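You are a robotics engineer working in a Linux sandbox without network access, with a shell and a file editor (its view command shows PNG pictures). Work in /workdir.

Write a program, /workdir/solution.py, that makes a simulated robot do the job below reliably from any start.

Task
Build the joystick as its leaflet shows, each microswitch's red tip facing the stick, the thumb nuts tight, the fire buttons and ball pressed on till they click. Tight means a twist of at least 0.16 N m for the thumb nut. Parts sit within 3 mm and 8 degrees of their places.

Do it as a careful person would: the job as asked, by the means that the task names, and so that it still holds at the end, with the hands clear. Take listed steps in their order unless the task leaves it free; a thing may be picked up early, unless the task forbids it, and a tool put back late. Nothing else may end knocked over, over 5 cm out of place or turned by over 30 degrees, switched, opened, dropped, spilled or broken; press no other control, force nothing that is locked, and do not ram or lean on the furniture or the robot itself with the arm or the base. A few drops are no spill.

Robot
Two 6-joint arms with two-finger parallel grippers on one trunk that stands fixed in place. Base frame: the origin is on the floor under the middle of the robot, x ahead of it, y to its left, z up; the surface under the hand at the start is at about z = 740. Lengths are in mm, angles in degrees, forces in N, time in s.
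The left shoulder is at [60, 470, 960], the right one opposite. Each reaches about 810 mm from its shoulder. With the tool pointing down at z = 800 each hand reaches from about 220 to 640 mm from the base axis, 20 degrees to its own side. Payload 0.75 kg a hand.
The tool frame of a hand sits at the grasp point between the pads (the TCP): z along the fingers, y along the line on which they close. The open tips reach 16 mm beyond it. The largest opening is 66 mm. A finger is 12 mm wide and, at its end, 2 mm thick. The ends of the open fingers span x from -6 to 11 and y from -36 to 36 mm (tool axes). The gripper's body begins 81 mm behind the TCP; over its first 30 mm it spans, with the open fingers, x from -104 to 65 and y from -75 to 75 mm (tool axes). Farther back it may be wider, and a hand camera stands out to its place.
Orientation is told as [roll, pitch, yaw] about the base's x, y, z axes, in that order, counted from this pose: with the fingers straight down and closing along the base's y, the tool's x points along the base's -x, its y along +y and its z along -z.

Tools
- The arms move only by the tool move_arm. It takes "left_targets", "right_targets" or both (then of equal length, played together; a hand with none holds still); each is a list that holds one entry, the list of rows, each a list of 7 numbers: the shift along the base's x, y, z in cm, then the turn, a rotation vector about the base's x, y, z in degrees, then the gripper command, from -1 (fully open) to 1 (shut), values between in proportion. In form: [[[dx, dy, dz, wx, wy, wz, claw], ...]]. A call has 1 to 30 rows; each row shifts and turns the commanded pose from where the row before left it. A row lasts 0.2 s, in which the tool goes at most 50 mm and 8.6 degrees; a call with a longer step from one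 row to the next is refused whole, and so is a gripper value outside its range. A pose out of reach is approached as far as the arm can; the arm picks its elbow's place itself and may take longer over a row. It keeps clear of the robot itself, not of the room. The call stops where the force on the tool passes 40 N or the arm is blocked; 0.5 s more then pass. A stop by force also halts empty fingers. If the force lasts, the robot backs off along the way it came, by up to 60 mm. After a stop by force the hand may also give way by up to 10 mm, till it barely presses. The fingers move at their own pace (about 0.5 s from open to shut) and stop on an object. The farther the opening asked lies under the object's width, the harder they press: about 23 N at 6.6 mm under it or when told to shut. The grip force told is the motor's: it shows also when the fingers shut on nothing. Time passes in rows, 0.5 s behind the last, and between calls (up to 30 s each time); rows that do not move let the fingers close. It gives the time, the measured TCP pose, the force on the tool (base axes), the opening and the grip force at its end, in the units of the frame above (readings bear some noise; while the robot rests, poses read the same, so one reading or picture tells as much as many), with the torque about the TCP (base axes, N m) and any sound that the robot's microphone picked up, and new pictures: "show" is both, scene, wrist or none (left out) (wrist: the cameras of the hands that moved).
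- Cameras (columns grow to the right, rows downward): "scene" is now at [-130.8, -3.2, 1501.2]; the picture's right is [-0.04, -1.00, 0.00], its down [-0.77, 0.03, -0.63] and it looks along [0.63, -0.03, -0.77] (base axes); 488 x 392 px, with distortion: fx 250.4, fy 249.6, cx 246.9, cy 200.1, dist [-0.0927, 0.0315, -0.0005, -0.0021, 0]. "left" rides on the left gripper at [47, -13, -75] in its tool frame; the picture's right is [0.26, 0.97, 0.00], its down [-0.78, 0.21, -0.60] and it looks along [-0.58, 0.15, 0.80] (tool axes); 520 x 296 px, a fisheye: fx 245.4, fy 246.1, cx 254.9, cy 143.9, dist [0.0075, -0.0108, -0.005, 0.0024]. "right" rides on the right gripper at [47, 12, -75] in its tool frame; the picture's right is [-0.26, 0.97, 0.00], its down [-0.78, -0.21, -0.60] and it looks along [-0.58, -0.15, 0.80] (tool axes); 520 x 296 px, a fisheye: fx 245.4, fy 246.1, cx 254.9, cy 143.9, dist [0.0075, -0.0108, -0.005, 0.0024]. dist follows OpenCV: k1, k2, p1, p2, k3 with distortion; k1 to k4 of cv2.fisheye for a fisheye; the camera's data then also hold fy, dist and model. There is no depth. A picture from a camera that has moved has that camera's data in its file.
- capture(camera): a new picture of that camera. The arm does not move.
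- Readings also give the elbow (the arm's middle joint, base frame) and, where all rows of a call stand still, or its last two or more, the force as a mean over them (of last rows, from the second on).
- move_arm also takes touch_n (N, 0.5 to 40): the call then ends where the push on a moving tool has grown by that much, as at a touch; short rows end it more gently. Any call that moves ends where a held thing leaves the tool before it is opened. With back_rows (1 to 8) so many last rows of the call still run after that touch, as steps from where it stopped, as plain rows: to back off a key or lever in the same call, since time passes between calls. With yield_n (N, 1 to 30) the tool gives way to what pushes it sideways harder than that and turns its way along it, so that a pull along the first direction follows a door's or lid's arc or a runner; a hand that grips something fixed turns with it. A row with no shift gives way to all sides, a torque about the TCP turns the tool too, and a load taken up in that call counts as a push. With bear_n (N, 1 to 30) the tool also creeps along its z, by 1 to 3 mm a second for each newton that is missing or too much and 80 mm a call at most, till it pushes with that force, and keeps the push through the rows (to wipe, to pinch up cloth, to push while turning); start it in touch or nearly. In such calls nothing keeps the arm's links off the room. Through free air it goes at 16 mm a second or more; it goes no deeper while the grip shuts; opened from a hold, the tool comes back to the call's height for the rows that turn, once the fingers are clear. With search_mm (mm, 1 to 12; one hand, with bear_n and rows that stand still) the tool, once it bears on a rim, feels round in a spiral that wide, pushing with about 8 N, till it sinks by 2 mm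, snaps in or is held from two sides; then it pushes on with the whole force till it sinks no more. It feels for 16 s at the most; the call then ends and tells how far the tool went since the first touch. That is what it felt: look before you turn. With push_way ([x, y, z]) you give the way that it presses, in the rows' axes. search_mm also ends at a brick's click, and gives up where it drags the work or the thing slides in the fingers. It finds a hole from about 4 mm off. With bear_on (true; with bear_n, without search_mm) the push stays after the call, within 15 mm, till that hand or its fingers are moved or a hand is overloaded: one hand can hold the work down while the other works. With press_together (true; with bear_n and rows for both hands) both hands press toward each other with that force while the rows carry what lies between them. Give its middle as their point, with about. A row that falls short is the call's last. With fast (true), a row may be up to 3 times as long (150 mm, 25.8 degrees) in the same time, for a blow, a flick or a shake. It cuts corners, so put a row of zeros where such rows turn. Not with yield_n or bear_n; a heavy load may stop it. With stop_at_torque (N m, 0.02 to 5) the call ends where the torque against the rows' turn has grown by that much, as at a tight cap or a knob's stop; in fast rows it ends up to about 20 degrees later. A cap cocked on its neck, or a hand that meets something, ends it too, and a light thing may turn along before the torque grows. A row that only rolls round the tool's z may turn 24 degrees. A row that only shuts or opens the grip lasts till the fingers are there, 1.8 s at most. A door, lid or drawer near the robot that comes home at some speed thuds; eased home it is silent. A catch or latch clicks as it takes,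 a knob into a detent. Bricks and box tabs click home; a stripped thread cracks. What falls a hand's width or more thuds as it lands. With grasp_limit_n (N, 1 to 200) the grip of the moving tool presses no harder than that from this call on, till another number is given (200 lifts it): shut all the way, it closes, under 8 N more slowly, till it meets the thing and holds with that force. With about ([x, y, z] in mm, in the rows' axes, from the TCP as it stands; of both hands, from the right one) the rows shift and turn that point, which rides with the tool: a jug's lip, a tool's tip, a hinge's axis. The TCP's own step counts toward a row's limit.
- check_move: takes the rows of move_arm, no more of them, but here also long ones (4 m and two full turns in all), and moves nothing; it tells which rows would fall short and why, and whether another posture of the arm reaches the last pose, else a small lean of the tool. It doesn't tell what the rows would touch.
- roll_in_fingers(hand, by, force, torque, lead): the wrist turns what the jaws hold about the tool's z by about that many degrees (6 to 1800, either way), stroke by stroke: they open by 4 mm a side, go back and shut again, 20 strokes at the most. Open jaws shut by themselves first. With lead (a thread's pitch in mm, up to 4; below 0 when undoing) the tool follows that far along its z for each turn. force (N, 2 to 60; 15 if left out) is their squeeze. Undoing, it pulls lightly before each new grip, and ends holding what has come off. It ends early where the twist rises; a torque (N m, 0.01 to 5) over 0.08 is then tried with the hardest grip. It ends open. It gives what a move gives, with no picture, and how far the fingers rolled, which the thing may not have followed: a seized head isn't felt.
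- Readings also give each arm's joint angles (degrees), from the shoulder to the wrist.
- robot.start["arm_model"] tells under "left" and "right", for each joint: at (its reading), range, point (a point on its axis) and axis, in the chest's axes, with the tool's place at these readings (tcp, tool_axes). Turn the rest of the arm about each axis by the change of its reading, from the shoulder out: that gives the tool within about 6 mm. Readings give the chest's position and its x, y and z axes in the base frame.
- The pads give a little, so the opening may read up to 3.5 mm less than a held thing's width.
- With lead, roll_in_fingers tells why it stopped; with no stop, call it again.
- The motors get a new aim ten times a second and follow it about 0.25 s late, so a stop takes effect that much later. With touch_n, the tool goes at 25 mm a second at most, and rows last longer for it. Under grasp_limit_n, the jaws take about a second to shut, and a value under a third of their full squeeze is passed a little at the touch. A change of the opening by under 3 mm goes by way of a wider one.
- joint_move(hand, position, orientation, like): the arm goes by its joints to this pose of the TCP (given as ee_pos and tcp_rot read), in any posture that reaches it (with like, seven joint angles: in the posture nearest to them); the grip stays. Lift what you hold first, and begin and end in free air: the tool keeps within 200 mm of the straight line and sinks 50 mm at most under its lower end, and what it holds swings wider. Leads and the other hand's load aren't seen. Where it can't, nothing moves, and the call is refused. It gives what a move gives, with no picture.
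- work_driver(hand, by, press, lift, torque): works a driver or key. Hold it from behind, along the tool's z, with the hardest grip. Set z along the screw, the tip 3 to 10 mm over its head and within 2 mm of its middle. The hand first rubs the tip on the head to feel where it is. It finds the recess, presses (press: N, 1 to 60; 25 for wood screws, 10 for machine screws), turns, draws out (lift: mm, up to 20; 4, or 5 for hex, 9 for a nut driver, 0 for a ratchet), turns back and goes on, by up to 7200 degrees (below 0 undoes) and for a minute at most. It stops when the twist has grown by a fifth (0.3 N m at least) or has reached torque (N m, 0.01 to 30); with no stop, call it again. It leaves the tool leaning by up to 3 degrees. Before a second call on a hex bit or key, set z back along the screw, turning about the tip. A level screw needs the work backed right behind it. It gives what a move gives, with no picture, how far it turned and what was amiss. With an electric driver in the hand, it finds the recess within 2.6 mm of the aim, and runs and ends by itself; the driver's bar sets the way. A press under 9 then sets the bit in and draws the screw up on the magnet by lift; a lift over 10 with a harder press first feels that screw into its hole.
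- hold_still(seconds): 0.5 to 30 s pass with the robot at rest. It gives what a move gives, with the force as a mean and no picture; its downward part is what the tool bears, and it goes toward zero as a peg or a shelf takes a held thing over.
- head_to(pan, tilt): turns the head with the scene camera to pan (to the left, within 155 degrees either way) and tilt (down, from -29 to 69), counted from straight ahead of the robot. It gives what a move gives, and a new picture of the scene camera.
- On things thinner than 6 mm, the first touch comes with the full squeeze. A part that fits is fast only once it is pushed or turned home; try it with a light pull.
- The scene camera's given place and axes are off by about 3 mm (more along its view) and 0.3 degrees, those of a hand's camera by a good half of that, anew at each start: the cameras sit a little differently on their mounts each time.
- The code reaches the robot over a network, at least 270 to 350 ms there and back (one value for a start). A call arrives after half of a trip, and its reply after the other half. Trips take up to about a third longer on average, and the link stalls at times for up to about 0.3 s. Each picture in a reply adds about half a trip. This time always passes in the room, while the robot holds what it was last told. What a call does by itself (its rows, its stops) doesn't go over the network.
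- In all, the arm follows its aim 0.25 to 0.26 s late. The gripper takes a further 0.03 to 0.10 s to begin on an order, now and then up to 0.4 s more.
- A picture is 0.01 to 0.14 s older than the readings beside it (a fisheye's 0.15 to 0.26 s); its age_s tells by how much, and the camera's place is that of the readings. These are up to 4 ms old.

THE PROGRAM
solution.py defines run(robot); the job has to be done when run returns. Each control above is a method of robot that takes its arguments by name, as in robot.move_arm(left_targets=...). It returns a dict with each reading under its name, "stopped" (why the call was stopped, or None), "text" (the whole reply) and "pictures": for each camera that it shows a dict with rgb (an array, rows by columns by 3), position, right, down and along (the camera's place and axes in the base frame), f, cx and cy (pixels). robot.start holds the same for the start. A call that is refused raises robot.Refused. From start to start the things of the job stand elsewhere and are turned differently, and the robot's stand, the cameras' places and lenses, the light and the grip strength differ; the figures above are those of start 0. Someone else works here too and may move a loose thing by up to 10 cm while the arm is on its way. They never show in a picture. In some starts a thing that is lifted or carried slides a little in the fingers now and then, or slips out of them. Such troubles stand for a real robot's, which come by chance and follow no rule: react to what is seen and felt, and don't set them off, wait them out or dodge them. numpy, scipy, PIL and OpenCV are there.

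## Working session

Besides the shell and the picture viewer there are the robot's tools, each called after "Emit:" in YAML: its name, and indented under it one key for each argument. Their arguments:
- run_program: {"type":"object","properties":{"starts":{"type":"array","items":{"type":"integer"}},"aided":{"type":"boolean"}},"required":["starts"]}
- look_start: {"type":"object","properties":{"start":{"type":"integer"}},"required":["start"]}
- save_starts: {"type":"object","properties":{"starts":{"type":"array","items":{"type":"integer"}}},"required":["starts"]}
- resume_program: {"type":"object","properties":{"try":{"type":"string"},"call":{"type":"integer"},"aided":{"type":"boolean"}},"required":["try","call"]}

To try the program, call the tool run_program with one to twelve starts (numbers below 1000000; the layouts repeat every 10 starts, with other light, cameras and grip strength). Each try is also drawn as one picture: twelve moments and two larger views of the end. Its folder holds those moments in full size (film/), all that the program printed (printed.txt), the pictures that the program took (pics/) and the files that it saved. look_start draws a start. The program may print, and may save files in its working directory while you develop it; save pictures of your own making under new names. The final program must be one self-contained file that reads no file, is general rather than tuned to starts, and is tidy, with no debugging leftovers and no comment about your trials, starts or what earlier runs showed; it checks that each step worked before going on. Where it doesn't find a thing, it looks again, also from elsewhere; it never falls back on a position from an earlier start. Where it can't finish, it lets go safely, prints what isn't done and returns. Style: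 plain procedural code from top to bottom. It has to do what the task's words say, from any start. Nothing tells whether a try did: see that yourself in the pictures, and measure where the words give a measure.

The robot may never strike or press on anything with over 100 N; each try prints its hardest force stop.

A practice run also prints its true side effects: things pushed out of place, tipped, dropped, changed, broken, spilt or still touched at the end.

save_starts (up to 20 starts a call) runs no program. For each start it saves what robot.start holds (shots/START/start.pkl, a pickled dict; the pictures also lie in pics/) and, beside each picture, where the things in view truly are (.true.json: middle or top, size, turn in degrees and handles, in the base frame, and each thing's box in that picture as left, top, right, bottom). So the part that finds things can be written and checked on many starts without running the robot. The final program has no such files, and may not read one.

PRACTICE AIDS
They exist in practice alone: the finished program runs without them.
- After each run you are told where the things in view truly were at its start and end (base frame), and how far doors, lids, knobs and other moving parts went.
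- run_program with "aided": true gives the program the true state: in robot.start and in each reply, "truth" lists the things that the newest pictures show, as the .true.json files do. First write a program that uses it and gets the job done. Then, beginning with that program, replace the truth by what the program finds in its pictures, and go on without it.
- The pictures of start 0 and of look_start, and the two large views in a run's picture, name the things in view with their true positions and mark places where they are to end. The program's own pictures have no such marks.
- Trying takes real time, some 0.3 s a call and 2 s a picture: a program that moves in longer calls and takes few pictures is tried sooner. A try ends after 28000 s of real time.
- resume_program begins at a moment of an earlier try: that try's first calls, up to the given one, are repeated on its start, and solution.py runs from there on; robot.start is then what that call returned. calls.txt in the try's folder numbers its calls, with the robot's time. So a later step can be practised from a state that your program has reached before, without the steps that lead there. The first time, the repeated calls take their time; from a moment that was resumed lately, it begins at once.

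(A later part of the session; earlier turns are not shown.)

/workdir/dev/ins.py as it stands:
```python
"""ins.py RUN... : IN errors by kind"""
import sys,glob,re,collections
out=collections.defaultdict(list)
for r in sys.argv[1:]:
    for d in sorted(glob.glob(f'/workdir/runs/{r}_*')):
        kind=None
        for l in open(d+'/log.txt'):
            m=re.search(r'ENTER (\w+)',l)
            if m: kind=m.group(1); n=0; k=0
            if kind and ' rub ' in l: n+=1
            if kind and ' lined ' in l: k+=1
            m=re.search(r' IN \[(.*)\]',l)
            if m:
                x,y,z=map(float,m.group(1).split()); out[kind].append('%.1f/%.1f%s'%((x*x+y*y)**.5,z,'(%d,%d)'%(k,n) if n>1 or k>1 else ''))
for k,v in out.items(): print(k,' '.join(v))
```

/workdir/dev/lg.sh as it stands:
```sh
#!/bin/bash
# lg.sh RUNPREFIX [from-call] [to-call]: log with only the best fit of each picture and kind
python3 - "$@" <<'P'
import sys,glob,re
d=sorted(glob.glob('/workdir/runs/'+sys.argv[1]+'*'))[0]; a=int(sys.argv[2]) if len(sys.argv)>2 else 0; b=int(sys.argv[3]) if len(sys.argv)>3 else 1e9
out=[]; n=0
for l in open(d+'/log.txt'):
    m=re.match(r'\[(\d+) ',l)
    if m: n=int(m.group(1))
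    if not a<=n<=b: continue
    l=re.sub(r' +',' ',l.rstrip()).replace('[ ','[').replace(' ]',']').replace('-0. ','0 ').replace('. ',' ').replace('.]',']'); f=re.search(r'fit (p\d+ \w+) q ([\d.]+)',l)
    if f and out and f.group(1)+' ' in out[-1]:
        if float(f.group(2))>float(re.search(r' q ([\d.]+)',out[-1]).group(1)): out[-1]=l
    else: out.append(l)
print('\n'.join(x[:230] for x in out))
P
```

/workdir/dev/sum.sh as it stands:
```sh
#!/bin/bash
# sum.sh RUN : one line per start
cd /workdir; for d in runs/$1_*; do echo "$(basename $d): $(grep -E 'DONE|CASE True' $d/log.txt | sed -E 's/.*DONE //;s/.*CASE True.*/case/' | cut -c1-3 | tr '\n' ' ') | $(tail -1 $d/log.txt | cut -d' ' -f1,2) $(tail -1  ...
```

Emit:
run_program:
  starts: [40,41,42,43,44,45,48,49,32,35,37,36]
  aided: true

```text
start 40: the program ran to its end; ended at 2676 s after 1050 calls; force stops 0; side effects: none; picture: runs/047_start40/film.png
truly, at the start (base frame, mm): joystick case middle [365.0, 152.0, 765.0], turned -120.0 degrees; centring bush middle [506.0, 42.0, 746.0], turned 173.0 degrees; microswitch middle [373.0, -44.0, 745.0], turned 110.0 degrees; microswitch middle [449.0, 321.0, 745.0], turned -61.0 degrees; microswitch middle [587.0, 475.0, 745.0], turned -64.0 degrees; microswitch middle [633.0, 53.0, 745.0], turned -82.0 degrees; stick shaft middle [671.0, 302.0, 788.0], turned -79.0 degrees; gate plate middle [632.0, 294.0, 761.0], turned -79.0 degrees; joystick cover middle [618.0, -105.0, 747.0], turned -92.0 degrees; dust washer middle [436.0, -190.0, 745.0], turned -69.0 degrees; thumb nut middle [536.0, 89.0, 747.0], turned 77.0 degrees; fire button middle [675.0, 188.0, 754.0], turned -32.0 degrees; thumb nut middle [451.0, -60.0, 747.0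], turned 41.0 degrees; fire button middle [583.0, 193.0, 754.0], turned 83.0 degrees; ball top middle [351.0, -150.0, 756.0], turned 14.0 degrees; parts rest middle [649.0, 298.0, 749.0], turned -79.0 degrees
truly, at the end (base frame, mm): joystick case middle [282.0, 18.0, 765.0], turned 82.0 degrees; stick shaft middle [280.0, 1.0, 788.0], turned 82.0 degrees; joystick cover middle [282.0, 19.0, 787.0], turned 82.0 degrees; dust washer middle [436.0, -190.0, 745.0], turned -69.0 degrees; thumb nut middle [292.0, 97.0, 791.0], turned 105.0 degrees; fire button middle [531.0, 218.0, 754.0], turned -81.0 degrees; thumb nut middle [271.0, -60.0, 791.0], turned -16.0 degrees; fire button middle [315.0, 59.0, 781.0], turned 75.0 degrees; ball top middle [351.0, -150.0, 756.0], turned 14.0 degrees; four keycap middle [481.0, -480.0, 746.0], turned -85.0 degrees; five keycap middle [483.0, -427.0, 746.0], turned -65.0 degrees; plus keycap middle [483.0, -372.0, 746.0], turned -68.0 degrees; equals keycap middle [539.0, -477.0, 746.0], turned -77.0 degrees; eight keycap middle [480.0, -318.0, 746.0], turned -105.0 degrees; three keycap middle [534.0, -427.0, 746.0], turned -112.0 degrees; keypad case middle [522.0, -610.0, 749.0], turned -90.0 degrees
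Trying again, as no button is to be seen.
Trying again, as no button is to be seen.
Trying again, as no button is to be seen.
Trying again, as no button is to be seen.
Stopped, as no button is to be seen. Not done: button, washer, ball.

start 41: the program ran to its end; ended at 2758 s after 1106 calls; force stops 0; side effects: none; picture: runs/047_start41/film.png
truly, at the start (base frame, mm): joystick case middle [567.0, -64.0, 765.0], turned -91.0 degrees; centring bush middle [639.0, 96.0, 746.0], turned 145.0 degrees; microswitch middle [463.0, 126.0, 745.0], turned 128.0 degrees; microswitch middle [377.0, 292.0, 745.0], turned 54.0 degrees; microswitch middle [593.0, 326.0, 745.0], turned -151.0 degrees; microswitch middle [492.0, 202.0, 745.0], turned -105.0 degrees; stick shaft middle [683.0, 220.0, 788.0], turned -91.0 degrees; gate plate middle [643.0, 221.0, 761.0], turned -91.0 degrees; joystick cover middle [627.0, -324.0, 747.0], turned 83.0 degrees; dust washer middle [378.0, -208.0, 745.0], turned -57.0 degrees; thumb nut middle [444.0, -160.0, 747.0], turned 15.0 degrees; fire button middle [389.0, 77.0, 754.0], turned 179.0 degrees; thumb nut middle [461.0, -252.0, 747.0], turned -122.0 degrees; fire button middle [461.0, -44.0, 754.0], turned 121.0 degrees; ball top middle [298.0, -218.0, 756.0], turned 115.0 degrees; eight keycap middle [481.0, -468.0, 746.0], turned -105.0 degrees
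truly, at the end (base frame, mm): joystick case middle [270.0, -65.0, 765.0], turned -97.0 degrees; joystick cover middle [270.0, -65.0, 787.0], turned -97.0 degrees; dust washer middle [378.0, -208.0, 745.0], turned -57.0 degrees; thumb nut middle [281.0, 13.0, 791.0], turned -105.0 degrees; fire button middle [238.0, -106.0, 781.0], turned -86.0 degrees; thumb nut middle [260.0, -144.0, 791.0], turned -104.0 degrees; fire button middle [412.0, -297.0, 753.0], turned -137.0 degrees; ball top middle [298.0, -218.0, 756.0], turned 115.0 degrees; eight keycap middle [481.0, -468.0, 746.0], turned -105.0 degrees; plus keycap middle [484.0, -522.0, 746.0], turned -68.0 degrees; five keycap middle [483.0, -576.0, 746.0], turned -65.0 degrees; four keycap middle [481.0, -629.0, 746.0], turned -85.0 degrees; one keycap middle [534.0, -519.0, 746.0], turned -96.0 degrees; seven keycap middle [535.0, -467.0, 746.0], turned -114.0 degrees; three keycap middle [535.0, -576.0, 746.0], turned -112.0 degrees; equals keycap middle [539.0, -627.0, 746.0], turned -77.0 degrees
Trying again, as the cover is not where it was.
Trying again, as the nut has slipped out of the fingers.
Trying again, as no button is to be seen.
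Trying again, as no button is to be seen.
Trying again, as no button is to be seen.
Trying again, as no button is to be seen.
Stopped, as no button is to be seen. Not done: button, washer, ball.

start 42: the program ran to its end; ended at 1898 s after 796 calls; force stops 0; side effects: none; picture: runs/047_start42/film.png
truly, at the start (base frame, mm): joystick case middle [560.0, 76.0, 765.0], turned 23.0 degrees; centring bush middle [422.0, 283.0, 746.0], turned 36.0 degrees; microswitch middle [461.0, 333.0, 745.0], turned -172.0 degrees; microswitch middle [387.0, 92.0, 745.0], turned -117.0 degrees; microswitch middle [352.0, 242.0, 745.0], turned 157.0 degrees; microswitch middle [406.0, 156.0, 745.0], turned -99.0 degrees; stick shaft middle [648.0, 253.0, 788.0], turned -83.0 degrees; gate plate middle [609.0, 248.0, 761.0], turned -83.0 degrees; joystick cover middle [627.0, -195.0, 747.0], turned -87.0 degrees; dust washer middle [392.0, -240.0, 745.0], turned -163.0 degrees; thumb nut middle [519.0, -49.0, 747.0], turned -155.0 degrees; fire button middle [478.0, -317.0, 754.0], turned 27.0 degrees; thumb nut middle [475.0, -145.0, 747.0], turned -168.0 degrees; fire button middle [475.0, -257.0, 754.0], turned 26.0 degrees; ball top middle [356.0, -8.0, 756.0], turned 53.0 degrees
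truly, at the end (base frame, mm): joystick case middle [278.0, -49.0, 765.0], turned -104.0 degrees; stick shaft middle [283.0, -31.0, 788.0], turned 78.0 degrees; joystick cover middle [278.0, -49.0, 787.0], turned -104.0 degrees; dust washer middle [283.0, -31.0, 799.0], turned 95.0 degrees; thumb nut middle [298.0, 28.0, 791.0], turned 7.0 degrees; fire button middle [294.0, -98.0, 781.0], turned -122.0 degrees; thumb nut middle [259.0, -125.0, 791.0], turned 156.0 degrees; fire button middle [242.0, -85.0, 781.0], turned -123.0 degrees; ball top middle [283.0, -31.0, 832.0], turned 86.0 degrees; plus keycap middle [483.0, -472.0, 746.0], turned -68.0 degrees; five keycap middle [483.0, -526.0, 746.0], turned -65.0 degrees; eight keycap middle [481.0, -418.0, 746.0], turned -105.0 degrees; four keycap middle [481.0, -579.0, 746.0], turned -85.0 degrees; one keycap middle [534.0, -469.0, 746.0], turned -96.0 degrees; three keycap middle [535.0, -526.0, 746.0], turned -112.0 degrees; seven keycap middle [535.0, -417.0, 746.0], turned -114.0 degrees
The joystick is built.

start 43: the program ran to its end; ended at 1061 s after 393 calls; force stops 0; side effects: none; picture: runs/047_start43/film.png
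truly, at the start (base frame, mm): joystick case middle [364.0, -24.0, 765.0], turned 123.0 degrees; centring bush middle [587.0, 78.0, 746.0], turned 170.0 degrees; microswitch middle [702.0, 300.0, 745.0], turned 24.0 degrees; microswitch middle [377.0, 155.0, 745.0], turned 82.0 degrees; microswitch middle [401.0, 231.0, 745.0], turned -179.0 degrees; microswitch middle [475.0, 304.0, 745.0], turned 56.0 degrees; stick shaft middle [536.0, 191.0, 788.0], turned -65.0 degrees; gate plate middle [500.0, 174.0, 761.0], turned -65.0 degrees; joystick cover middle [653.0, -160.0, 747.0], turned -88.0 degrees; dust washer middle [519.0, 36.0, 745.0], turned 33.0 degrees; thumb nut middle [578.0, -335.0, 747.0], turned 5.0 degrees; fire button middle [447.0, -415.0, 754.0], turned -102.0 degrees; thumb nut middle [666.0, -326.0, 747.0], turned 146.0 degrees; fire button middle [516.0, -48.0, 754.0], turned 130.0 degrees; ball top middle [362.0, -205.0, 756.0], turned -72.0 degrees; parts rest middle [516.0, 181.0, 749.0], turned -65.0 degrees
truly, at the end (base frame, mm): joystick case middle [279.0, -31.0, 765.0], turned -88.0 degrees; centring bush middle [279.0, -13.0, 754.0], turned -157.0 degrees; microswitch middle [378.0, 279.0, 745.0], turned 1.0 degrees; microswitch middle [267.0, 3.0, 765.0], turned 105.0 degrees; microswitch middle [289.0, -32.0, 765.0], turned -88.0 degrees; microswitch middle [298.0, -2.0, 765.0], turned 2.0 degrees; stick shaft middle [536.0, 191.0, 788.0], turned -65.0 degrees; gate plate middle [500.0, 174.0, 761.0], turned -65.0 degrees; joystick cover middle [653.0, -160.0, 747.0], turned -88.0 degrees; dust washer middle [519.0, 36.0, 745.0], turned 33.0 degrees; thumb nut middle [578.0, -335.0, 747.0], turned 5.0 degrees; fire button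 middle [447.0, -415.0, 754.0], turned -102.0 degrees; thumb nut middle [666.0, -326.0, 747.0], turned 146.0 degrees; fire button middle [516.0, -48.0, 754.0], turned 130.0 degrees; ball top middle [362.0, -205.0, 756.0], turned -72.0 degrees; eight keycap middle [480.0, -468.0, 746.0], turned -105.0 degrees
Trying again, as the switch is not on its seat.
Trying again, as the fingers did not get down to the switch.
Trying again, as the switch does not go in.
Trying again, as the switch does not go in.
Stopped, as the switch does not go in. Not done: switch, shaft, gate, cover, nut, button, washer, ball.

start 44: the program ran to its end; ended at 1962 s after 780 calls; force stops 1, the hardest at 40 N; side effects: none; picture: runs/047_start44/film.png
truly, at the start (base frame, mm): joystick case middle [549.0, -71.0, 765.0], turned -112.0 degrees; centring bush middle [334.0, 84.0, 746.0], turned -176.0 degrees; microswitch middle [427.0, 150.0, 745.0], turned 68.0 degrees; microswitch middle [403.0, 2.0, 745.0], turned 9.0 degrees; microswitch middle [507.0, 259.0, 745.0], turned 102.0 degrees; microswitch middle [641.0, 162.0, 745.0], turned 9.0 degrees; stick shaft middle [572.0, 149.0, 788.0], turned -69.0 degrees; gate plate middle [535.0, 135.0, 761.0], turned -69.0 degrees; joystick cover middle [607.0, -359.0, 747.0], turned 79.0 degrees; dust washer middle [677.0, -186.0, 745.0], turned -141.0 degrees; thumb nut middle [409.0, -408.0, 747.0], turned 142.0 degrees; fire button middle [493.0, -294.0, 754.0], turned 4.0 degrees; thumb nut middle [431.0, 67.0, 747.0], turned 138.0 degrees; fire button middle [519.0, -214.0, 754.0], turned 140.0 degrees; ball top middle [416.0, -86.0, 756.0], turned -75.0 degrees; parts rest middle [552.0, 141.0, 749.0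], turned -69.0 degrees
truly, at the end (base frame, mm): joystick case middle [271.0, -49.0, 765.0], turned -103.0 degrees; joystick cover middle [271.0, -49.0, 787.0], turned -103.0 degrees; dust washer middle [677.0, -186.0, 745.0], turned -141.0 degrees; thumb nut middle [289.0, 28.0, 791.0], turned 70.0 degrees; fire button middle [493.0, -294.0, 754.0], turned 4.0 degrees; thumb nut middle [261.0, -1.0, 791.0], turned 106.0 degrees; fire button middle [519.0, -214.0, 754.0], turned 140.0 degrees; ball top middle [319.0, -257.0, 756.0], turned 105.0 degrees; eight keycap middle [481.0, -518.0, 746.0], turned -105.0 degrees; plus keycap middle [484.0, -572.0, 746.0], turned -68.0 degrees; five keycap middle [483.0, -626.0, 746.0], turned -65.0 degrees; seven keycap middle [535.0, -517.0, 746.0], turned -114.0 degrees; one keycap middle [534.0, -569.0, 746.0], turned -96.0 degrees; four keycap middle [481.0, -679.0, 746.0], turned -85.0 degrees; three keycap middle [535.0, -626.0, 746.0], turned -112.0 degrees; two keycap middle [591.0, -517.0, 746.0], turned -93.0 degrees
Trying again, as the switch is not where it was.
Trying again, as the nut is not where it was.
Trying again, as no nut is to be seen.
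Trying again, as no nut is to be seen.
Trying again, as no nut is to be seen.
Stopped, as no nut is to be seen. Not done: nut, button, washer, ball.

start 45: the program ran to its end; ended at 2093 s after 895 calls; force stops 0; side effects: none; picture: runs/047_start45/film.png
truly, at the start (base frame, mm): joystick case middle [475.0, 161.0, 765.0], turned 92.0 degrees; centring bush middle [356.0, 251.0, 746.0], turned -17.0 degrees; microswitch middle [441.0, 431.0, 745.0], turned -75.0 degrees; microswitch middle [361.0, 62.0, 745.0], turned 153.0 degrees; microswitch middle [457.0, 309.0, 745.0], turned 46.0 degrees; microswitch middle [615.0, 162.0, 745.0], turned -38.0 degrees; stick shaft middle [651.0, 290.0, 788.0], turned -108.0 degrees; gate plate middle [613.0, 302.0, 761.0], turned -108.0 degrees; joystick cover middle [599.0, -120.0, 747.0], turned -86.0 degrees; dust washer middle [337.0, -181.0, 745.0], turned 148.0 degrees; thumb nut middle [478.0, -10.0, 747.0], turned 134.0 degrees; fire button middle [578.0, 84.0, 754.0], turned 176.0 degrees; thumb nut middle [390.0, -12.0, 747.0], turned -96.0 degrees; fire button middle [585.0, 24.0, 754.0], turned -156.0 degrees; ball top middle [319.0, -51.0, 756.0], turned -117.0 degrees; parts rest middle [630.0, 297.0, 749.0], turned -108.0 degrees
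truly, at the end (base frame, mm): joystick case middle [271.0, -52.0, 765.0], turned -90.0 degrees; joystick cover middle [271.0, -51.0, 787.0], turned -90.0 degrees; dust washer middle [272.0, -34.0, 799.0], turned -119.0 degrees; thumb nut middle [271.0, 27.0, 791.0], turned 60.0 degrees; fire button middle [298.0, -95.0, 781.0], turned -69.0 degrees; thumb nut middle [271.0, -131.0, 791.0], turned -135.0 degrees; fire button middle [244.0, -95.0, 781.0], turned -8.0 degrees; ball top middle [271.0, -34.0, 832.0], turned -13.0 degrees; five keycap middle [483.0, -477.0, 746.0], turned -65.0 degrees; four keycap middle [481.0, -530.0, 746.0], turned -85.0 degrees; plus keycap middle [483.0, -422.0, 746.0], turned -68.0 degrees; eight keycap middle [480.0, -368.0, 746.0], turned -105.0 degrees; three keycap middle [534.0, -477.0, 746.0], turned -112.0 degrees; equals keycap middle [539.0, -527.0, 746.0], turned -77.0 degrees; one keycap middle [534.0, -419.0, 746.0], turned -96.0 degrees; keypad case middle [522.0, -660.0, 749.0], turned -90.0 degrees
Trying again, as the case has slipped out of the fingers.
Trying again, as the fingers did not get down to the cover.
The joystick is built.

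start 48: the program ran to its end; ended at 1924 s after 801 calls; force stops 0; side effects: none; picture: runs/047_start48/film.png
truly, at the start (base frame, mm): joystick case middle [430.0, 142.0, 765.0], turned 15.0 degrees; centring bush middle [591.0, 205.0, 746.0], turned 50.0 degrees; microswitch middle [646.0, 222.0, 745.0], turned 170.0 degrees; microswitch middle [487.0, 357.0, 745.0], turned -160.0 degrees; microswitch middle [407.0, 321.0, 745.0], turned -109.0 degrees; microswitch middle [419.0, 514.0, 745.0], turned -97.0 degrees; stick shaft middle [640.0, 346.0, 788.0], turned -56.0 degrees; gate plate middle [607.0, 324.0, 761.0], turned -56.0 degrees; joystick cover middle [593.0, -184.0, 747.0], turned -92.0 degrees; dust washer middle [449.0, -224.0, 745.0], turned -133.0 degrees; thumb nut middle [538.0, -27.0, 747.0], turned -54.0 degrees; fire button middle [403.0, -129.0, 754.0], turned 141.0 degrees; fire button middle [375.0, 26.0, 754.0], turned 135.0 degrees; ball top middle [469.0, -141.0, 756.0], turned -98.0 degrees; parts rest middle [622.0, 334.0, 749.0], turned -56.0 degrees; eight keycap middle [480.0, -318.0, 746.0], turned -105.0 degrees
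truly, at the end (base frame, mm): joystick case middle [275.0, -25.0, 765.0], turned -100.0 degrees; stick shaft middle [278.0, -7.0, 788.0], turned 65.0 degrees; joystick cover middle [274.0, -25.0, 787.0], turned -100.0 degrees; dust washer middle [278.0, -8.0, 799.0], turned 37.0 degrees; thumb nut middle [261.0, -102.0, 791.0], turned -152.0 degrees; fire button middle [293.0, -73.0, 781.0], turned -50.0 degrees; thumb nut middle [289.0, 53.0, 791.0], turned 55.0 degrees; fire button middle [240.0, -63.0, 781.0], turned -70.0 degrees; ball top middle [278.0, -7.0, 832.0], turned -108.0 degrees; four keycap middle [481.0, -480.0, 746.0], turned -85.0 degrees; five keycap middle [483.0, -427.0, 746.0], turned -65.0 degrees; plus keycap middle [483.0, -372.0, 746.0], turned -68.0 degrees; equals keycap middle [539.0, -477.0, 746.0], turned -77.0 degrees; eight keycap middle [480.0, -318.0, 746.0], turned -105.0 degrees; three keycap middle [534.0, -427.0, 746.0], turned -112.0 degrees; keypad case middle [522.0, -610.0, 749.0], turned -90.0 degrees
The joystick is built.

start 49: the program ran to its end; ended at 2134 s after 864 calls; force stops 0; side effects: none; picture: runs/047_start49/film.png
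truly, at the start (base frame, mm): joystick case middle [582.0, 62.0, 765.0], turned 179.0 degrees; centring bush middle [490.0, -101.0, 746.0], turned 121.0 degrees; microswitch middle [579.0, 400.0, 745.0], turned 115.0 degrees; microswitch middle [410.0, 271.0, 745.0], turned 172.0 degrees; microswitch middle [439.0, 380.0, 745.0], turned -98.0 degrees; microswitch middle [360.0, 101.0, 745.0], turned 71.0 degrees; stick shaft middle [583.0, 220.0, 788.0], turned -80.0 degrees; gate plate middle [544.0, 213.0, 761.0], turned -80.0 degrees; joystick cover middle [604.0, -254.0, 747.0], turned -95.0 degrees; dust washer middle [497.0, -284.0, 745.0], turned 177.0 degrees; thumb nut middle [297.0, -46.0, 747.0], turned -29.0 degrees; fire button middle [474.0, -171.0, 754.0], turned 67.0 degrees; thumb nut middle [391.0, -287.0, 747.0], turned 106.0 degrees; fire button middle [655.0, -53.0, 754.0], turned 93.0 degrees; ball top middle [432.0, -47.0, 756.0], turned 38.0 degrees; parts rest middle [562.0, 216.0, 749.0], turned -80.0 degrees
truly, at the end (base frame, mm): joystick case middle [278.0, -53.0, 765.0], turned -95.0 degrees; microswitch middle [299.0, -26.0, 765.0], turned -5.0 degrees; microswitch middle [260.0, -43.0, 765.0], turned 175.0 degrees; microswitch middle [288.0, -55.0, 765.0], turned -95.0 degrees; microswitch middle [271.0, -15.0, 765.0], turned 85.0 degrees; stick shaft middle [280.0, -36.0, 788.0], turned 160.0 degrees; gate plate middle [280.0, -35.0, 774.0], turned 85.0 degrees; joystick cover middle [279.0, -53.0, 787.0], turned -95.0 degrees; dust washer middle [280.0, -36.0, 799.0], turned 128.0 degrees; thumb nut middle [272.0, -132.0, 791.0], turned -103.0 degrees; fire button middle [248.0, -95.0, 781.0], turned -113.0 degrees;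 thumb nut middle [284.0, 26.0, 791.0], turned 139.0 degrees; fire button middle [302.0, -99.0, 781.0], turned -38.0 degrees; ball top middle [280.0, -36.0, 832.0], turned -145.0 degrees; plus keycap middle [483.0, -472.0, 746.0], turned -68.0 degrees; five keycap middle [483.0, -527.0, 746.0], turned -65.0 degrees
Trying again, as the case did not come up.
Trying again, as the nut does not go in.
The joystick is built.

start 32: the program ran to its end; ended at 2664 s after 1041 calls; force stops 0; side effects: none; picture: runs/047_start32/film.png
truly, at the start (base frame, mm): joystick case middle [560.0, 75.0, 765.0], turned 23.0 degrees; centring bush middle [422.0, 282.0, 746.0], turned 36.0 degrees; microswitch middle [461.0, 333.0, 745.0], turned -172.0 degrees; microswitch middle [387.0, 92.0, 745.0], turned -117.0 degrees; microswitch middle [352.0, 242.0, 745.0], turned 157.0 degrees; microswitch middle [407.0, 156.0, 745.0], turned -99.0 degrees; stick shaft middle [648.0, 252.0, 788.0], turned -83.0 degrees; gate plate middle [609.0, 248.0, 761.0], turned -83.0 degrees; joystick cover middle [627.0, -195.0, 747.0], turned -87.0 degrees; dust washer middle [392.0, -240.0, 745.0], turned -163.0 degrees; thumb nut middle [519.0, -49.0, 747.0], turned -155.0 degrees; fire button middle [478.0, -317.0, 754.0], turned 27.0 degrees; thumb nut middle [475.0, -145.0, 747.0], turned -168.0 degrees; fire button middle [474.0, -257.0, 754.0], turned 26.0 degrees; ball top middle [356.0, -8.0, 756.0], turned 53.0 degrees; eight keycap middle [480.0, -418.0, 746.0], turned -105.0 degrees
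truly, at the end (base frame, mm): joystick case middle [268.0, -57.0, 765.0], turned -93.0 degrees; joystick cover middle [268.0, -57.0, 787.0], turned -93.0 degrees; dust washer middle [392.0, -240.0, 745.0], turned -163.0 degrees; thumb nut middle [263.0, -136.0, 791.0], turned 11.0 degrees; fire button middle [536.0, -245.0, 753.0], turned -156.0 degrees; thumb nut middle [272.0, 22.0, 791.0], turned 33.0 degrees; fire button middle [239.0, -100.0, 781.0], turned 143.0 degrees; ball top middle [285.0, -228.0, 756.0], turned -137.0 degrees; plus keycap middle [483.0, -472.0, 746.0], turned -68.0 degrees; five keycap middle [483.0, -527.0, 746.0], turned -65.0 degrees; eight keycap middle [480.0, -418.0, 746.0], turned -105.0 degrees; four keycap middle [481.0, -580.0, 746.0], turned -85.0 degrees; one keycap middle [534.0, -469.0, 746.0], turned -96.0 degrees; three keycap middle [534.0, -527.0, 746.0], turned -112.0 degrees; seven keycap middle [535.0, -418.0, 746.0], turned -114.0 degrees; equals keycap middle [539.0, -577.0, 746.0], turned -77.0 degrees
Trying again, as the button is not where it was.
Trying again, as the button is not where it was.
Trying again, as the button is not where it was.
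Trying again, as the button is not where it was.
Stopped, as the button is not where it was. Not done: button, washer, ball.

start 35: the program ran to its end; ended at 2084 s after 851 calls; force stops 0; side effects: none; picture: runs/047_start35/film.png
truly, at the start (base frame, mm): joystick case middle [475.0, 161.0, 765.0], turned 92.0 degrees; centring bush middle [356.0, 251.0, 746.0], turned -17.0 degrees; microswitch middle [441.0, 431.0, 745.0], turned -75.0 degrees; microswitch middle [361.0, 62.0, 745.0], turned 153.0 degrees; microswitch middle [457.0, 309.0, 745.0], turned 47.0 degrees; stick shaft middle [651.0, 290.0, 788.0], turned -108.0 degrees; gate plate middle [613.0, 302.0, 761.0], turned -108.0 degrees; joystick cover middle [599.0, -120.0, 747.0], turned -86.0 degrees; dust washer middle [337.0, -181.0, 745.0], turned 148.0 degrees; thumb nut middle [478.0, -10.0, 747.0], turned 134.0 degrees; fire button middle [578.0, 84.0, 754.0], turned 176.0 degrees; thumb nut middle [390.0, -11.0, 747.0], turned -96.0 degrees; fire button middle [585.0, 24.0, 754.0], turned -156.0 degrees; ball top middle [319.0, -50.0, 756.0], turned -117.0 degrees; parts rest middle [630.0, 297.0, 749.0], turned -108.0 degrees
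truly, at the end (base frame, mm): joystick case middle [272.0, -52.0, 765.0], turned -72.0 degrees; joystick cover middle [272.0, -52.0, 787.0], turned -71.0 degrees; dust washer middle [267.0, -35.0, 799.0], turned 78.0 degrees; thumb nut middle [296.0, -127.0, 791.0], turned 4.0 degrees; fire button middle [312.0, -85.0, 781.0], turned -50.0 degrees; thumb nut middle [247.0, 23.0, 791.0], turned -111.0 degrees; fire button middle [260.0, -102.0, 781.0], turned 8.0 degrees; ball top middle [267.0, -35.0, 832.0], turned 172.0 degrees; five keycap middle [483.0, -476.0, 746.0], turned -65.0 degrees; four keycap middle [481.0, -529.0, 746.0], turned -85.0 degrees; plus keycap middle [483.0, -422.0, 746.0], turned -68.0 degrees; eight keycap middle [481.0, -368.0, 746.0], turned -105.0 degrees; three keycap middle [535.0, -476.0, 746.0], turned -112.0 degrees; equals keycap middle [539.0, -527.0, 746.0], turned -77.0 degrees; one keycap middle [534.0, -419.0, 746.0], turned -96.0 degrees; seven keycap middle [535.0, -367.0, 746.0], turned -114.0 degrees
Trying again, as the case has slipped out of the fingers.
Trying again, as the bush is not where it was.
The joystick is built.

start 37: the program ran to its end; ended at 2008 s after 842 calls; force stops 0; side effects: none; picture: runs/047_start37/film.png
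truly, at the start (base frame, mm): joystick case middle [577.0, 145.0, 765.0], turned 173.0 degrees; centring bush middle [339.0, 157.0, 746.0], turned -175.0 degrees; microswitch middle [486.0, 415.0, 745.0], turned -98.0 degrees; microswitch middle [474.0, 262.0, 745.0], turned 101.0 degrees; microswitch middle [414.0, 303.0, 745.0], turned 86.0 degrees; microswitch middle [340.0, 358.0, 745.0], turned -131.0 degrees; stick shaft middle [657.0, 336.0, 788.0], turned -93.0 degrees; gate plate middle [617.0, 338.0, 761.0], turned -93.0 degrees; joystick cover middle [622.0, -99.0, 747.0], turned -88.0 degrees; dust washer middle [466.0, -83.0, 745.0], turned 61.0 degrees; thumb nut middle [567.0, 27.0, 747.0], turned -58.0 degrees; fire button middle [354.0, -220.0, 754.0], turned 50.0 degrees; thumb nut middle [495.0, -237.0, 747.0], turned 53.0 degrees; fire button middle [512.0, 41.0, 754.0], turned 50.0 degrees; ball top middle [415.0, -145.0, 756.0], turned -162.0 degrees; parts rest middle [635.0, 337.0, 749.0], turned -93.0 degrees
truly, at the end (base frame, mm): joystick case middle [292.0, -44.0, 765.0], turned -112.0 degrees; stick shaft middle [299.0, -28.0, 788.0], turned 53.0 degrees; joystick cover middle [292.0, -45.0, 787.0], turned -112.0 degrees; dust washer middle [299.0, -29.0, 799.0], turned -95.0 degrees; thumb nut middle [322.0, 29.0, 791.0], turned 48.0 degrees; fire button middle [250.0, -75.0, 781.0], turned -107.0 degrees; thumb nut middle [262.0, -117.0, 791.0], turned -59.0 degrees; fire button middle [300.0, -96.0, 781.0], turned -8.0 degrees; ball top middle [299.0, -28.0, 832.0], turned -4.0 degrees; four keycap middle [481.0, -479.0, 746.0], turned -85.0 degrees; five keycap middle [483.0, -426.0, 746.0], turned -65.0 degrees; plus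 keycap middle [483.0, -372.0, 746.0], turned -68.0 degrees; equals keycap middle [539.0, -477.0, 746.0], turned -77.0 degrees; three keycap middle [535.0, -426.0, 746.0], turned -112.0 degrees; eight keycap middle [481.0, -318.0, 746.0], turned -105.0 degrees; keypad case middle [522.0, -610.0, 749.0], turned -90.0 degrees
The joystick is built.

start 36: the program ran to its end; ended at 2825 s after 1066 calls; force stops 0; side effects: none; picture: runs/047_start36/film.png
truly, at the start (base frame, mm): joystick case middle [608.0, -92.0, 765.0], turned 28.0 degrees; centring bush middle [438.0, -89.0, 746.0], turned 87.0 degrees; microswitch middle [561.0, 100.0, 745.0], turned -73.0 degrees; microswitch middle [428.0, 270.0, 745.0], turned -77.0 degrees; microswitch middle [512.0, 156.0, 745.0], turned -124.0 degrees; microswitch middle [367.0, -29.0, 745.0], turned 55.0 degrees; stick shaft middle [667.0, 123.0, 788.0], turned -93.0 degrees; gate plate middle [627.0, 125.0, 761.0], turned -93.0 degrees; joystick cover middle [620.0, -360.0, 747.0], turned 106.0 degrees; dust washer middle [406.0, -277.0, 745.0], turned -160.0 degrees; thumb nut middle [499.0, -315.0, 747.0], turned -80.0 degrees; fire button middle [404.0, -147.0, 754.0], turned 120.0 degrees; thumb nut middle [314.0, -347.0, 747.0], turned -160.0 degrees; fire button middle [495.0, -446.0, 754.0], turned 13.0 degrees; ball top middle [454.0, 34.0, 756.0], turned 158.0 degrees; parts rest middle [645.0, 124.0, 749.0], turned -93.0 degrees
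truly, at the end (base frame, mm): joystick case middle [265.0, -54.0, 765.0], turned -86.0 degrees; stick shaft middle [263.0, -36.0, 788.0], turned 140.0 degrees; joystick cover middle [265.0, -54.0, 787.0], turned -86.0 degrees; dust washer middle [406.0, -277.0, 745.0], turned -160.0 degrees; thumb nut middle [260.0, 25.0, 791.0], turned 115.0 degrees; fire button middle [241.0, -100.0, 781.0], turned -42.0 degrees; thumb nut middle [270.0, -133.0, 791.0], turned -33.0 degrees; fire button middle [582.0, -306.0, 754.0], turned -157.0 degrees; ball top middle [454.0, 34.0, 756.0], turned 158.0 degrees; eight keycap middle [481.0, -518.0, 746.0], turned -105.0 degrees; plus keycap middle [484.0, -572.0, 746.0], turned -68.0 degrees; five keycap middle [483.0, -626.0, 746.0], turned -65.0 degrees; seven keycap middle [535.0, -517.0, 746.0], turned -114.0 degrees; one keycap middle [534.0, -569.0, 746.0], turned -96.0 degrees; four keycap middle [481.0, -679.0, 746.0], turned -85.0 degrees; three keycap middle [535.0, -626.0, 746.0], turned -112.0 degrees
Trying again, as the case is not where it was.
Trying again, as no button is to be seen.
Trying again, as no button is to be seen.
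Trying again, as no button is to be seen.
Trying again, as no button is to be seen.
Stopped, as no button is to be seen. Not done: button, washer, ball.
```

```bash
cd /workdir && dev/sum.sh 047 4 | cut -c1-170; grep -E "TOPPLE|FALLEN|BLOCKED" runs/047_*/log.txt | sed -E 's/runs\/047_//; s/\/log.txt//; s/ +/ /g' | cut -c1-210 | head -40
```

```text
047_start32: cas bus swi swi swi swi sha gat cov nut nut but  | [1041 2664] Stopped, as the button is not where it was. Not done: button, washer, ball.
     [852 2112] TROUBLE the button is not where it was @ take < shift < fetch < fetch
     [899 2248] TROUBLE the button is not where it was @ take < shift < fetch < fetch
     [946 2384] TROUBLE the button is not where it was @ take < shift < fetch < fetch
     [993 2522] TROUBLE the button is not where it was @ take < shift < fetch < fetch
047_start35: cas bus swi swi swi swi sha gat cov nut nut but but was bal  | [851 2084] The joystick is built.
     [56 153] TROUBLE the case has slipped out of the fingers @ lose_thing < drive < drive < step_to < step_to < travel < lay_down < bring_case < get_ready
     [58 157] LANDED [([468.0, 163.0, 765.0], 92.0, 0), ([522.0, -660.0, 749.0], -90.0, 0)]
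     [98 273] TROUBLE the bush is not where it was @ take < fetch < fetch
047_start36: cas bus swi swi swi swi sha gat cov nut nut but  | [1066 2825] Stopped, as no button is to be seen. Not done: button, washer, ball.
     [130 370] WEDGED 6
     [730 1854] TROUBLE the case is not where it was @ lose_case < see_case < see_fitted < bring_home
     [839 2152] TROUBLE no button is to be seen @ find < fetch < fetch
     [895 2317] TROUBLE no button is to be seen @ find < fetch < fetch
047_start37: cas bus swi swi swi swi sha gat cov nut nut but but was bal  | [842 2008] The joystick is built.
     [103 292] WEDGED 6
047_start40: cas bus swi swi swi swi sha gat cov nut nut but  | [1050 2676] Stopped, as no button is to be seen. Not done: button, washer, ball.
     [799 1972] TROUBLE no button is to be seen @ find < fetch < fetch
     [858 2142] TROUBLE no button is to be seen @ find < fetch < fetch
     [919 2317] TROUBLE no button is to be seen @ find < fetch < fetch
     [980 2494] TROUBLE no button is to be seen @ find < fetch < fetch
047_start41: cas bus swi swi swi swi sha gat cov nut nut but  | [1106 2758] Stopped, as no button is to be seen. Not done: button, washer, ball.
     [166 431] WEDGED 9
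     [365 899] TROUBLE the cover is not where it was @ take < fetch < fetch
     [623 1492] TROUBLE the nut has slipped out of the fingers @ lose_thing < drive < drive < step_to < step_to < glide < grip < take < fetch < fetch
     [625 1497] LANDED [([502.0, -264.0, 747.0], -11.0, 0), ([268.0, -132.0, 791.0], -106.0, 0)]
047_start42: cas bus swi swi swi swi sha gat cov nut nut but but was bal  | [796 1898] The joystick is built.
     [153 416] WEDGED 6
047_start43: cas bus swi swi  | [393 1061] Stopped, as the switch does not go in. Not done: switch, shaft, gate, cover, nut, button, washer, ba
     [149 381] TROUBLE the switch is not on its seat @ bring_home
     [160 405] TROUBLE the fingers did not get down to the switch @ take < fetch < fetch
     [272 707] TROUBLE the switch does not go in @ enter < put_in
     [327 871] TROUBLE the switch does not go in @ enter < put_in
047_start44: cas bus swi swi swi swi sha gat cov nut  | [780 1961] Stopped, as no nut is to be seen. Not done: nut, button, washer, ball.
     [54 146] TROUBLE the switch is not where it was @ take < shift < clear_away < bring_case < get_ready < persist
     [162 444] WEDGED 15
     [420 1027] TROUBLE the nut is not where it was @ grip_nut < screw_down < bring_home
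     [638 1561] TROUBLE no nut is to be seen @ find < fetch < fetch
047_start45: cas bus swi swi swi swi sha gat cov nut nut but but was bal  | [895 2093] The joystick is built.
     [61 156] TROUBLE the case has slipped out of the fingers @ lose_thing < drive < drive < step_to < step_to < travel < lay_down < bring_case < get_ready
     [63 160] LANDED [([423.0, 163.0, 770.0], 94.0, 3)]
     [339 820] TROUBLE the fingers did not get down to the cover @ take < fetch < fetch
047_start48: cas bus swi swi swi swi sha gat cov nut nut but but was bal  | [801 1924] The joystick is built.
047_start49: cas bus swi swi swi swi sha gat cov nut nut but but was bal  | [864 2134] The joystick is built.
     [93 248] TROUBLE the case did not come up @ grip < take < bring_case < get_ready < persist
     [548 1389] TROUBLE the nut does not go in @ enter < put_in
start32:[541 1341] TOPPLE right nut cost 3.5 tilt 32 at [ 478. -142.1 740. 0. -59.9] q [ 26. -26. 58. 36. 65. 68.] to [ 505.7 -154.8 751.7 90. -103.4]
start32:[557 1381] FALLEN p115 nut [ 502.3 -152.1 751.8] [-0.8 0.6 -0. ] [([493.0, -150.0, 752.0], -130.0, 90)]
start32:[557 1381] BLOCKED
start32:[588 1459] FALLEN p125 nut [ 489.8 -155.7 751.6] [ 0.5 -0.9 0. ] [([490.0, -166.0, 752.0], 31.0, 90)]
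start32:[793 1945] TOPPLE right button cost 1.6 tilt 24 at [ 483.1 -312.7 740. 0. 135.2] q [ 31. -44. 92. -36. 42. -77.] to [ 552.1 -252.3 751.3 80. -60. ]
start32:[850 2105] FALLEN p171 button [ 549.5 -251.9 750.8] [-0.6 0.8 0.2] [([536.0, -245.0, 753.0], -156.0, 81)]
start32:[897 2241] FALLEN p191 button [ 549.1 -252.4 750.9] [-0.6 0.8 0.2] [([536.0, -245.0, 753.0], -156.0, 81)]
start32:[944 2378] FALLEN p211 button [ 548.9 -252.6 751. ] [-0.6 0.8 0.2] [([536.0, -245.0, 753.0], -156.0, 81)]
start32:[991 2515] FALLEN p231 button [ 549.2 -252.7 750.7] [-0.6 0.8 0.2] [([536.0, -245.0, 753.0], -156.0, 81)]
start32:[1038 2652] FALLEN p251 button [ 549.2 -252.5 750.9] [-0.6 0.8 0.2] [([536.0, -245.0, 753.0], -156.0, 81)]
start36:[523 1336] TOPPLE right nut cost 3.0 tilt 32 at [ 504.5 -312.6 740. 0. -59.8] q [ 7. -29. 66. 31. 70. 51.] to [ 501.3 -307.3 751.7 90. -143.4]
start36:[539 1373] FALLEN p112 nut [ 501.5 -307.8 751.6] [-0.2 1. -0. ] [([495.0, -303.0, 752.0], -171.0, 90)]
start36:[539 1373] BLOCKED
start36:[554 1407] FALLEN p115 nut [ 522.5 -300. 751.5] [-0.2 1. -0. ] [([516.0, -295.0, 752.0], 9.0, 90)]
start36:[772 1956] TOPPLE right button cost 2.0 tilt 24 at [ 502.1 -443.6 740. 0. 135.3] q [ 13. -48. 100. -41. 31. -88.] to [ 597.1 -312.3 751.3 80. -60. ]
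start40:[505 1231] TOPPLE left nut cost 3.4 tilt 32 at [ 538.7 87.1 740. 0. -179.8] q [-47. -26. 58. 37. 40. 108.] to [503.7 216.5 751.7 90. -3.4]
start40:[522 1278] FALLEN p108 nut [503. 211.8 751.8] [-0.5 -0.9 0. ] [([495.0, 209.0, 752.0], -30.0, 90)]
start40:[727 1769] TOPPLE left button cost 3.2 tilt 32 at [679.7 184.6 740. 0. 134.9] q [ -21. -15. 36. -19. 42. -145.] to [540.9 234.1 751.3 80. 40. ]
start40:[985 2508] FALLEN p241 button [542.7 229.6 750.4] [-0.8 -0.6 0.2] [([528.0, 225.0, 753.0], -81.0, 81)]
start40:[985 2508] BLOCKED
start41:[561 1359] TOPPLE right nut cost 3.1 tilt 32 at [ 512.9 -297. 740. 0. -44.8] q [ 10. -23. 52. 26. 81. 46.] to [ 496.3 -263.5 751.7 90. 56.6]
start41:[579 1400] FALLEN p122 nut [ 501.4 -264.3 751.8] [ 0.5 -0.9 -0. ] [([509.0, -266.0, 752.0], 31.0, 90)]
start41:[579 1400] BLOCKED
start41:[596 1434] FALLEN p125 nut [ 498.8 -272.8 751.8] [ 0.5 -0.9 -0. ] [([507.0, -274.0, 752.0], 31.0, 90)]
start41:[841 2003] TOPPLE right button cost 1.6 tilt 24 at [ 351.7 -299.3 740. 0. 135.2] q [ 46. -55. 115. -41. 38. -55.] to [ 407.5 -286. 751.3 80. 100. ]
```

```bash
cd /workdir && dev/lg.sh 047_start43 128 162 | grep -vE "settle|CHECKPOINT" | cut -c1-190 | head -48; echo; dev/lg.sh 047_start44 392 422 | grep -vE "settle|CHECKPOINT" | cut -c1-190 | head -40
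```

```text
[131 340] taken, width 14.60 force [-0.8, 2.6, -8.5]
[133 346] fit p41 switch q 0.71 [271.8 3 782.9 0.6 90.3] moved [-0.2 1 0.4 0.1 0.2 -0.3]
[133 346] fit p41 several q 0.82 [280.9 -35 740.7 0.3 -89.5] moved [0.2 0.4 0.7 0.3 0 0.1]
[133 346] ENTER switch left [-38.5 -6 20.1 0 180] err [0.5 -2.5 22.1] in hand [6.4 0.2 18.8] q [-66 -37 65 0 62 114]
[135 349] fit p42 switch q 0.63 [274.7 1 770.7 0.8 90.3] moved [-0.2 1 0.4 0.1 0.2 -0.4]
[135 349] fit p42 several q 0.80 [280.6 -34.9 740.9 0.1 -89.4] moved [-0.1 -0.3 0.9 0.1 0 0.1]
[138 353] lined [1.7 0.4 10.5] 3
[139 355] at [2.4 0.8 6.2] F [-4 8 8]
[139 355] rub 1.20
[140 362] at [3.1 1.2 6.2] F [-3 6 5]
[140 362] rub 1.20
[141 368] at [0.4 -0.3 1] F [-6 10 2]
[142 370] at [0.9 0.4 -0.3] F [5 -14 -4]
[142 370] IN [0.9 0.4 -0.3]
[147 378] fit p43 several q 0.78 [280.6 -35.7 740.7 0.4 -89.2] moved [0.8 0 0.7 0.3 -0.1 0.2]
[147 378] fit p43 switch q 0.44 [271.9 -2.3 764.6 25.9 97.6] moved [-5 2.1 1.9 14.4 21.6 3.9]
[147 378] FITTED switch None true [-4.3 5.4 7.9] yaw 6 tilt 29 case [282.0, -32.0] -89.00
[149 381] fit p44 several q 0.77 [280.7 -35.6 740.4 0.3 -89.2] moved [-0.1 0.1 0.4 0.3 0 -0]
[149 381] fit p44 switch q 0.50 [273.3 -3.9 765.4 46.2 96.1] moved [-6.7 0.9 -1.1 4.2 46 2.6]
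[149 381] FITTED switch None true [-4.3 5.4 7.9] yaw 6 tilt 29 case [282.0, -32.0] -89.00
[149 381] TROUBLE the switch is not on its seat @ bring_home < build_in < persist
[149 381] SURVEY
[151 388] SURVEY
[154 394] fit p47 switch q 0.89 [401.1 229.7 740.1 0 179.7] moved [0.4 -0.9 0.1 0 0 5.7]
[154 394] examine left switch [399.7 236.3 740 0 90] [401.1 229.7 740 0 179.7] [([401.0, 231.0, 745.0], -179.0, 0)]
[154 394] TAKE left switch cost 0.0 tilt 0 at [401.1 229.7 740 0 179.7] q [-36 -45 92 0 43 54]
[156 399] fit p48 switch q 0.89 [401.2 229.7 740.5 0 179.7] moved [-0.2 0 0.5 0 0 -0]
[160 405] TROUBLE the fingers did not get down to the switch @ take < fetch < fetch < build_in < persist
[160 405] SURVEY
[162 410] SURVEY

[398 978] taken, width 22.30 force [2.6, -4.2, -6.8]
[400 986] fit p99 nut q 0.87 [294.1 36.4 801.7 0.4 -9.6] moved [1.5 0.5 -2.3 0 0.7 0]
[400 986] fit p99 several q 0.73 [280.7 -45.9 740.1 0.3 -99.9] moved [-0.2 -0.3 0.1 0.1 -0.3 -0.3]
[405 994] TOUCH went 5.39 steps 3 at 46.46 22.30 [3.5 -6.2 12.6]
[407 999] floor shift -0.95
[407 999] ENTER nut left [-79 0 44 0 90] err [-1.8 0.6 16] in hand [-0.4 0.2 20.3] q [-62 -42 70 1 60 -53]
[409 1002] fit p100 nut q 0.87 [294 29.8 794 1.3 -9.4] moved [0.6 0.3 -1.1 -0.3 0.3 0]
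[409 1002] fit p100 several q 0.74 [280.6 -46.5 740.6 0.4 -99.9] moved [0.5 0 0.6 0.2 -0.4 -0.1]
[412 1006] lined [1.9 0.6 10.7] 3
[413 1008] at [1.1 -0.6 5.1] F [-4 8 3]
[414 1014] at [3.6 -3.6 5] F [-3 5 4]
[414 1014] IN [3.6 -3.6 5]
[419 1025] fit p101 nut q 0.58 [286.5 22.5 789.7 0.6 -9.9] moved [-1.6 -0.3 1 0 -0.3 -0]
[419 1025] fit p101 several q 0.10 [271.5 -55.6 740.2 0.4 -101] moved [0.2 -1.5 0 0 0 -1]
[420 1027] fit p102 several q 0.64 [280.9 -46.5 740.5 0.3 -99.8] moved [-0.1 0.3 0.5 0.2 -0.2 0.1]
[420 1027] fit p102 nut q 0.16 [295.1 33 781.8 9.7 -9.3] moved [0.6 1.6 -4.4 3.7 9.2 0.3]
[420 1027] FITTED nut None true [-3.2 -10.3 10] yaw 106 tilt 35 case [279.0, -48.0] -101.00
[420 1027] TROUBLE the nut is not where it was @ grip_nut < screw_down < bring_home < build_in < persist
[420 1027] SURVEY
[422 1032] SURVEY
```

```bash
cd /workdir && grep -hE "floor shift" runs/047_*/log.txt | awk '{print $NF}' | sort -n | tr '\n' ' '; echo; grep -hE "TOUCH" runs/047_*/log.txt | awk '{printf "%s/%s/%s/%s ", $5,$7,$9,$10}' | cut -c1-1700; echo; python3 dev/ins.py 047 | cut -c1-200 | head -14
```

```text
-3.73 -3.14 -3.06 -2.56 -2.55 -2.31 -2.30 -2.06 -1.98 -1.97 -1.86 -1.84 -1.48 -1.45 -1.29 -1.26 -1.18 -1.06 -0.95 -0.93 -0.79 -0.15 0.42 
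0.19/1/31.77/13.80 6.60/3/45.44/22.30 6.21/3/47.22/22.70 0.13/1/24.54/23.30 1.70/1/32.58/12.90 3.80/2/47.08/22.80 6.81/3/47.68/22.80 0.09/1/26.96/22.80 1.30/1/23.80/24.00 0.57/1/26.48/23.10 1.00/1/23.50/23.00 0.94/1/35.71/13.80 6.51/3/48.83/22.50 3.55/2/50.46/22.40 0.44/1/22.69/22.90 0.11/1/31.88/14.30 7.07/3/47.68/22.50 3.21/2/47.80/23.10 1.60/1/23.02/23.70 1.15/1/26.63/23.50 0.18/1/23.53/23.30 1.00/1/34.63/13.50 3.65/2/49.14/23.20 4.42/2/47.18/22.70 -0.00/1/25.63/23.20 3.80/2/23.78/22.70 -0.00/1/30.86/12.80 4.78/2/49.80/22.60 0.91/1/47.53/22.40 1.59/1/24.26/22.70 1.41/1/23.49/22.90 1.52/1/31.81/13.00 5.06/3/48.43/22.50 6.84/3/46.54/22.40 0.10/1/24.06/24.20 0.10/1/24.42/23.00 6.04/3/29.18/13.20 5.39/3/46.46/22.30 3.88/2/48.77/22.50 2.43/2/34.32/13.30 6.20/3/47.41/22.50 5.98/3/45.81/22.80 1.11/1/26.83/22.90 1.30/1/23.24/23.70 0.00/1/26.56/24.60 0.20/1/22.74/22.90 11.79/5/37.09/13.40 6.76/3/50.61/22.90 5.22/3/46.30/22.90 1.79/1/23.57/22.80 2.76/2/22.27/23.10 1.60/1/28.14/13.20 5.34/3/49.94/22.20 4.03/2/52.91/22.70 4.35/2/50.59/22.40 3.00/2/21.68/23.60 1.55/1/26.46/23.10 1.40/1/21.25/23.10 

bush 0.4/2.9 0.1/2.4 1.1/1.1 2.0/0.8 1.0/2.3 1.0/-1.5 1.2/0.7(2,3) 1.0/2.3 0.2/0.3(1,2) 0.8/1.5 1.5/1.9 0.5/2.9
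switch 0.5/0.1 0.6/0.2 0.5/-0.6 0.9/-0.2 0.9/0.6 0.4/0.8 1.0/3.2(2,6) 0.4/-1.2 0.3/0.5 0.9/0.3 0.2/1.1 1.2/0.6 0.9/-0.7(2,3) 0.8/-0.1 1.4/-0.7 1.3/0.2(1,2) 0.2/-0.3 0.9/0.1 0.4/0.4 0.7/-0.2 0.1/0.4 0.
shaft 1.8/2.6(1,2) 0.4/2.1 1.2/4.6(1,4) 2.0/2.7 1.1/2.6 1.9/2.0(2,3) 1.0/2.9(1,2) 1.7/1.9(1,2) 1.1/3.1(1,2) 1.9/5.2(3,8) 1.2/2.7(1,2)
gate 0.7/1.8 0.2/1.5 1.0/1.4(1,2) 0.8/-0.4 1.0/1.3 1.4/0.0 1.6/1.2 0.4/0.6 0.0/2.9 0.1/0.4 0.8/1.5
cover 1.4/0.3 0.1/0.0 0.3/0.0 0.7/0.2 0.2/0.1 0.1/0.0 0.9/0.5 0.8/-0.2 0.5/0.6(1,2) 1.3/0.3 0.5/0.2
nut 2.6/4.9(1,2) 2.4/4.7 1.2/3.4 2.0/5.1(1,2) 0.4/5.2 0.6/5.3(1,2) 1.7/4.9 2.0/5.2(1,2) 0.3/5.3 1.2/4.6 0.6/4.8(1,2) 1.7/5.4(1,2) 1.8/5.1 3.6/4.6 5.1/5.0 3.9/4.9(2,2) 1.7/5.1(1,2) 0.7/5.0(1,2) 2.1/5.2
button 0.9/-0.4 0.4/0.0 0.4/0.7 0.6/0.3 1.1/0.4 0.6/1.5 0.8/1.0 0.8/0.2 0.1/-0.3 0.4/-0.1 0.5/-0.1 0.9/0.3 0.5/-1.3 0.7/-0.4 0.7/-0.1 0.2/0.0
washer 0.5/-0.7 0.3/0.3 0.9/-0.4 2.1/-0.4 0.6/0.0 1.5/0.3
ball 0.7/-0.1 0.8/0.4 1.1/0.4(2,2) 1.3/1.0 0.9/0.3 0.9/1.1
```

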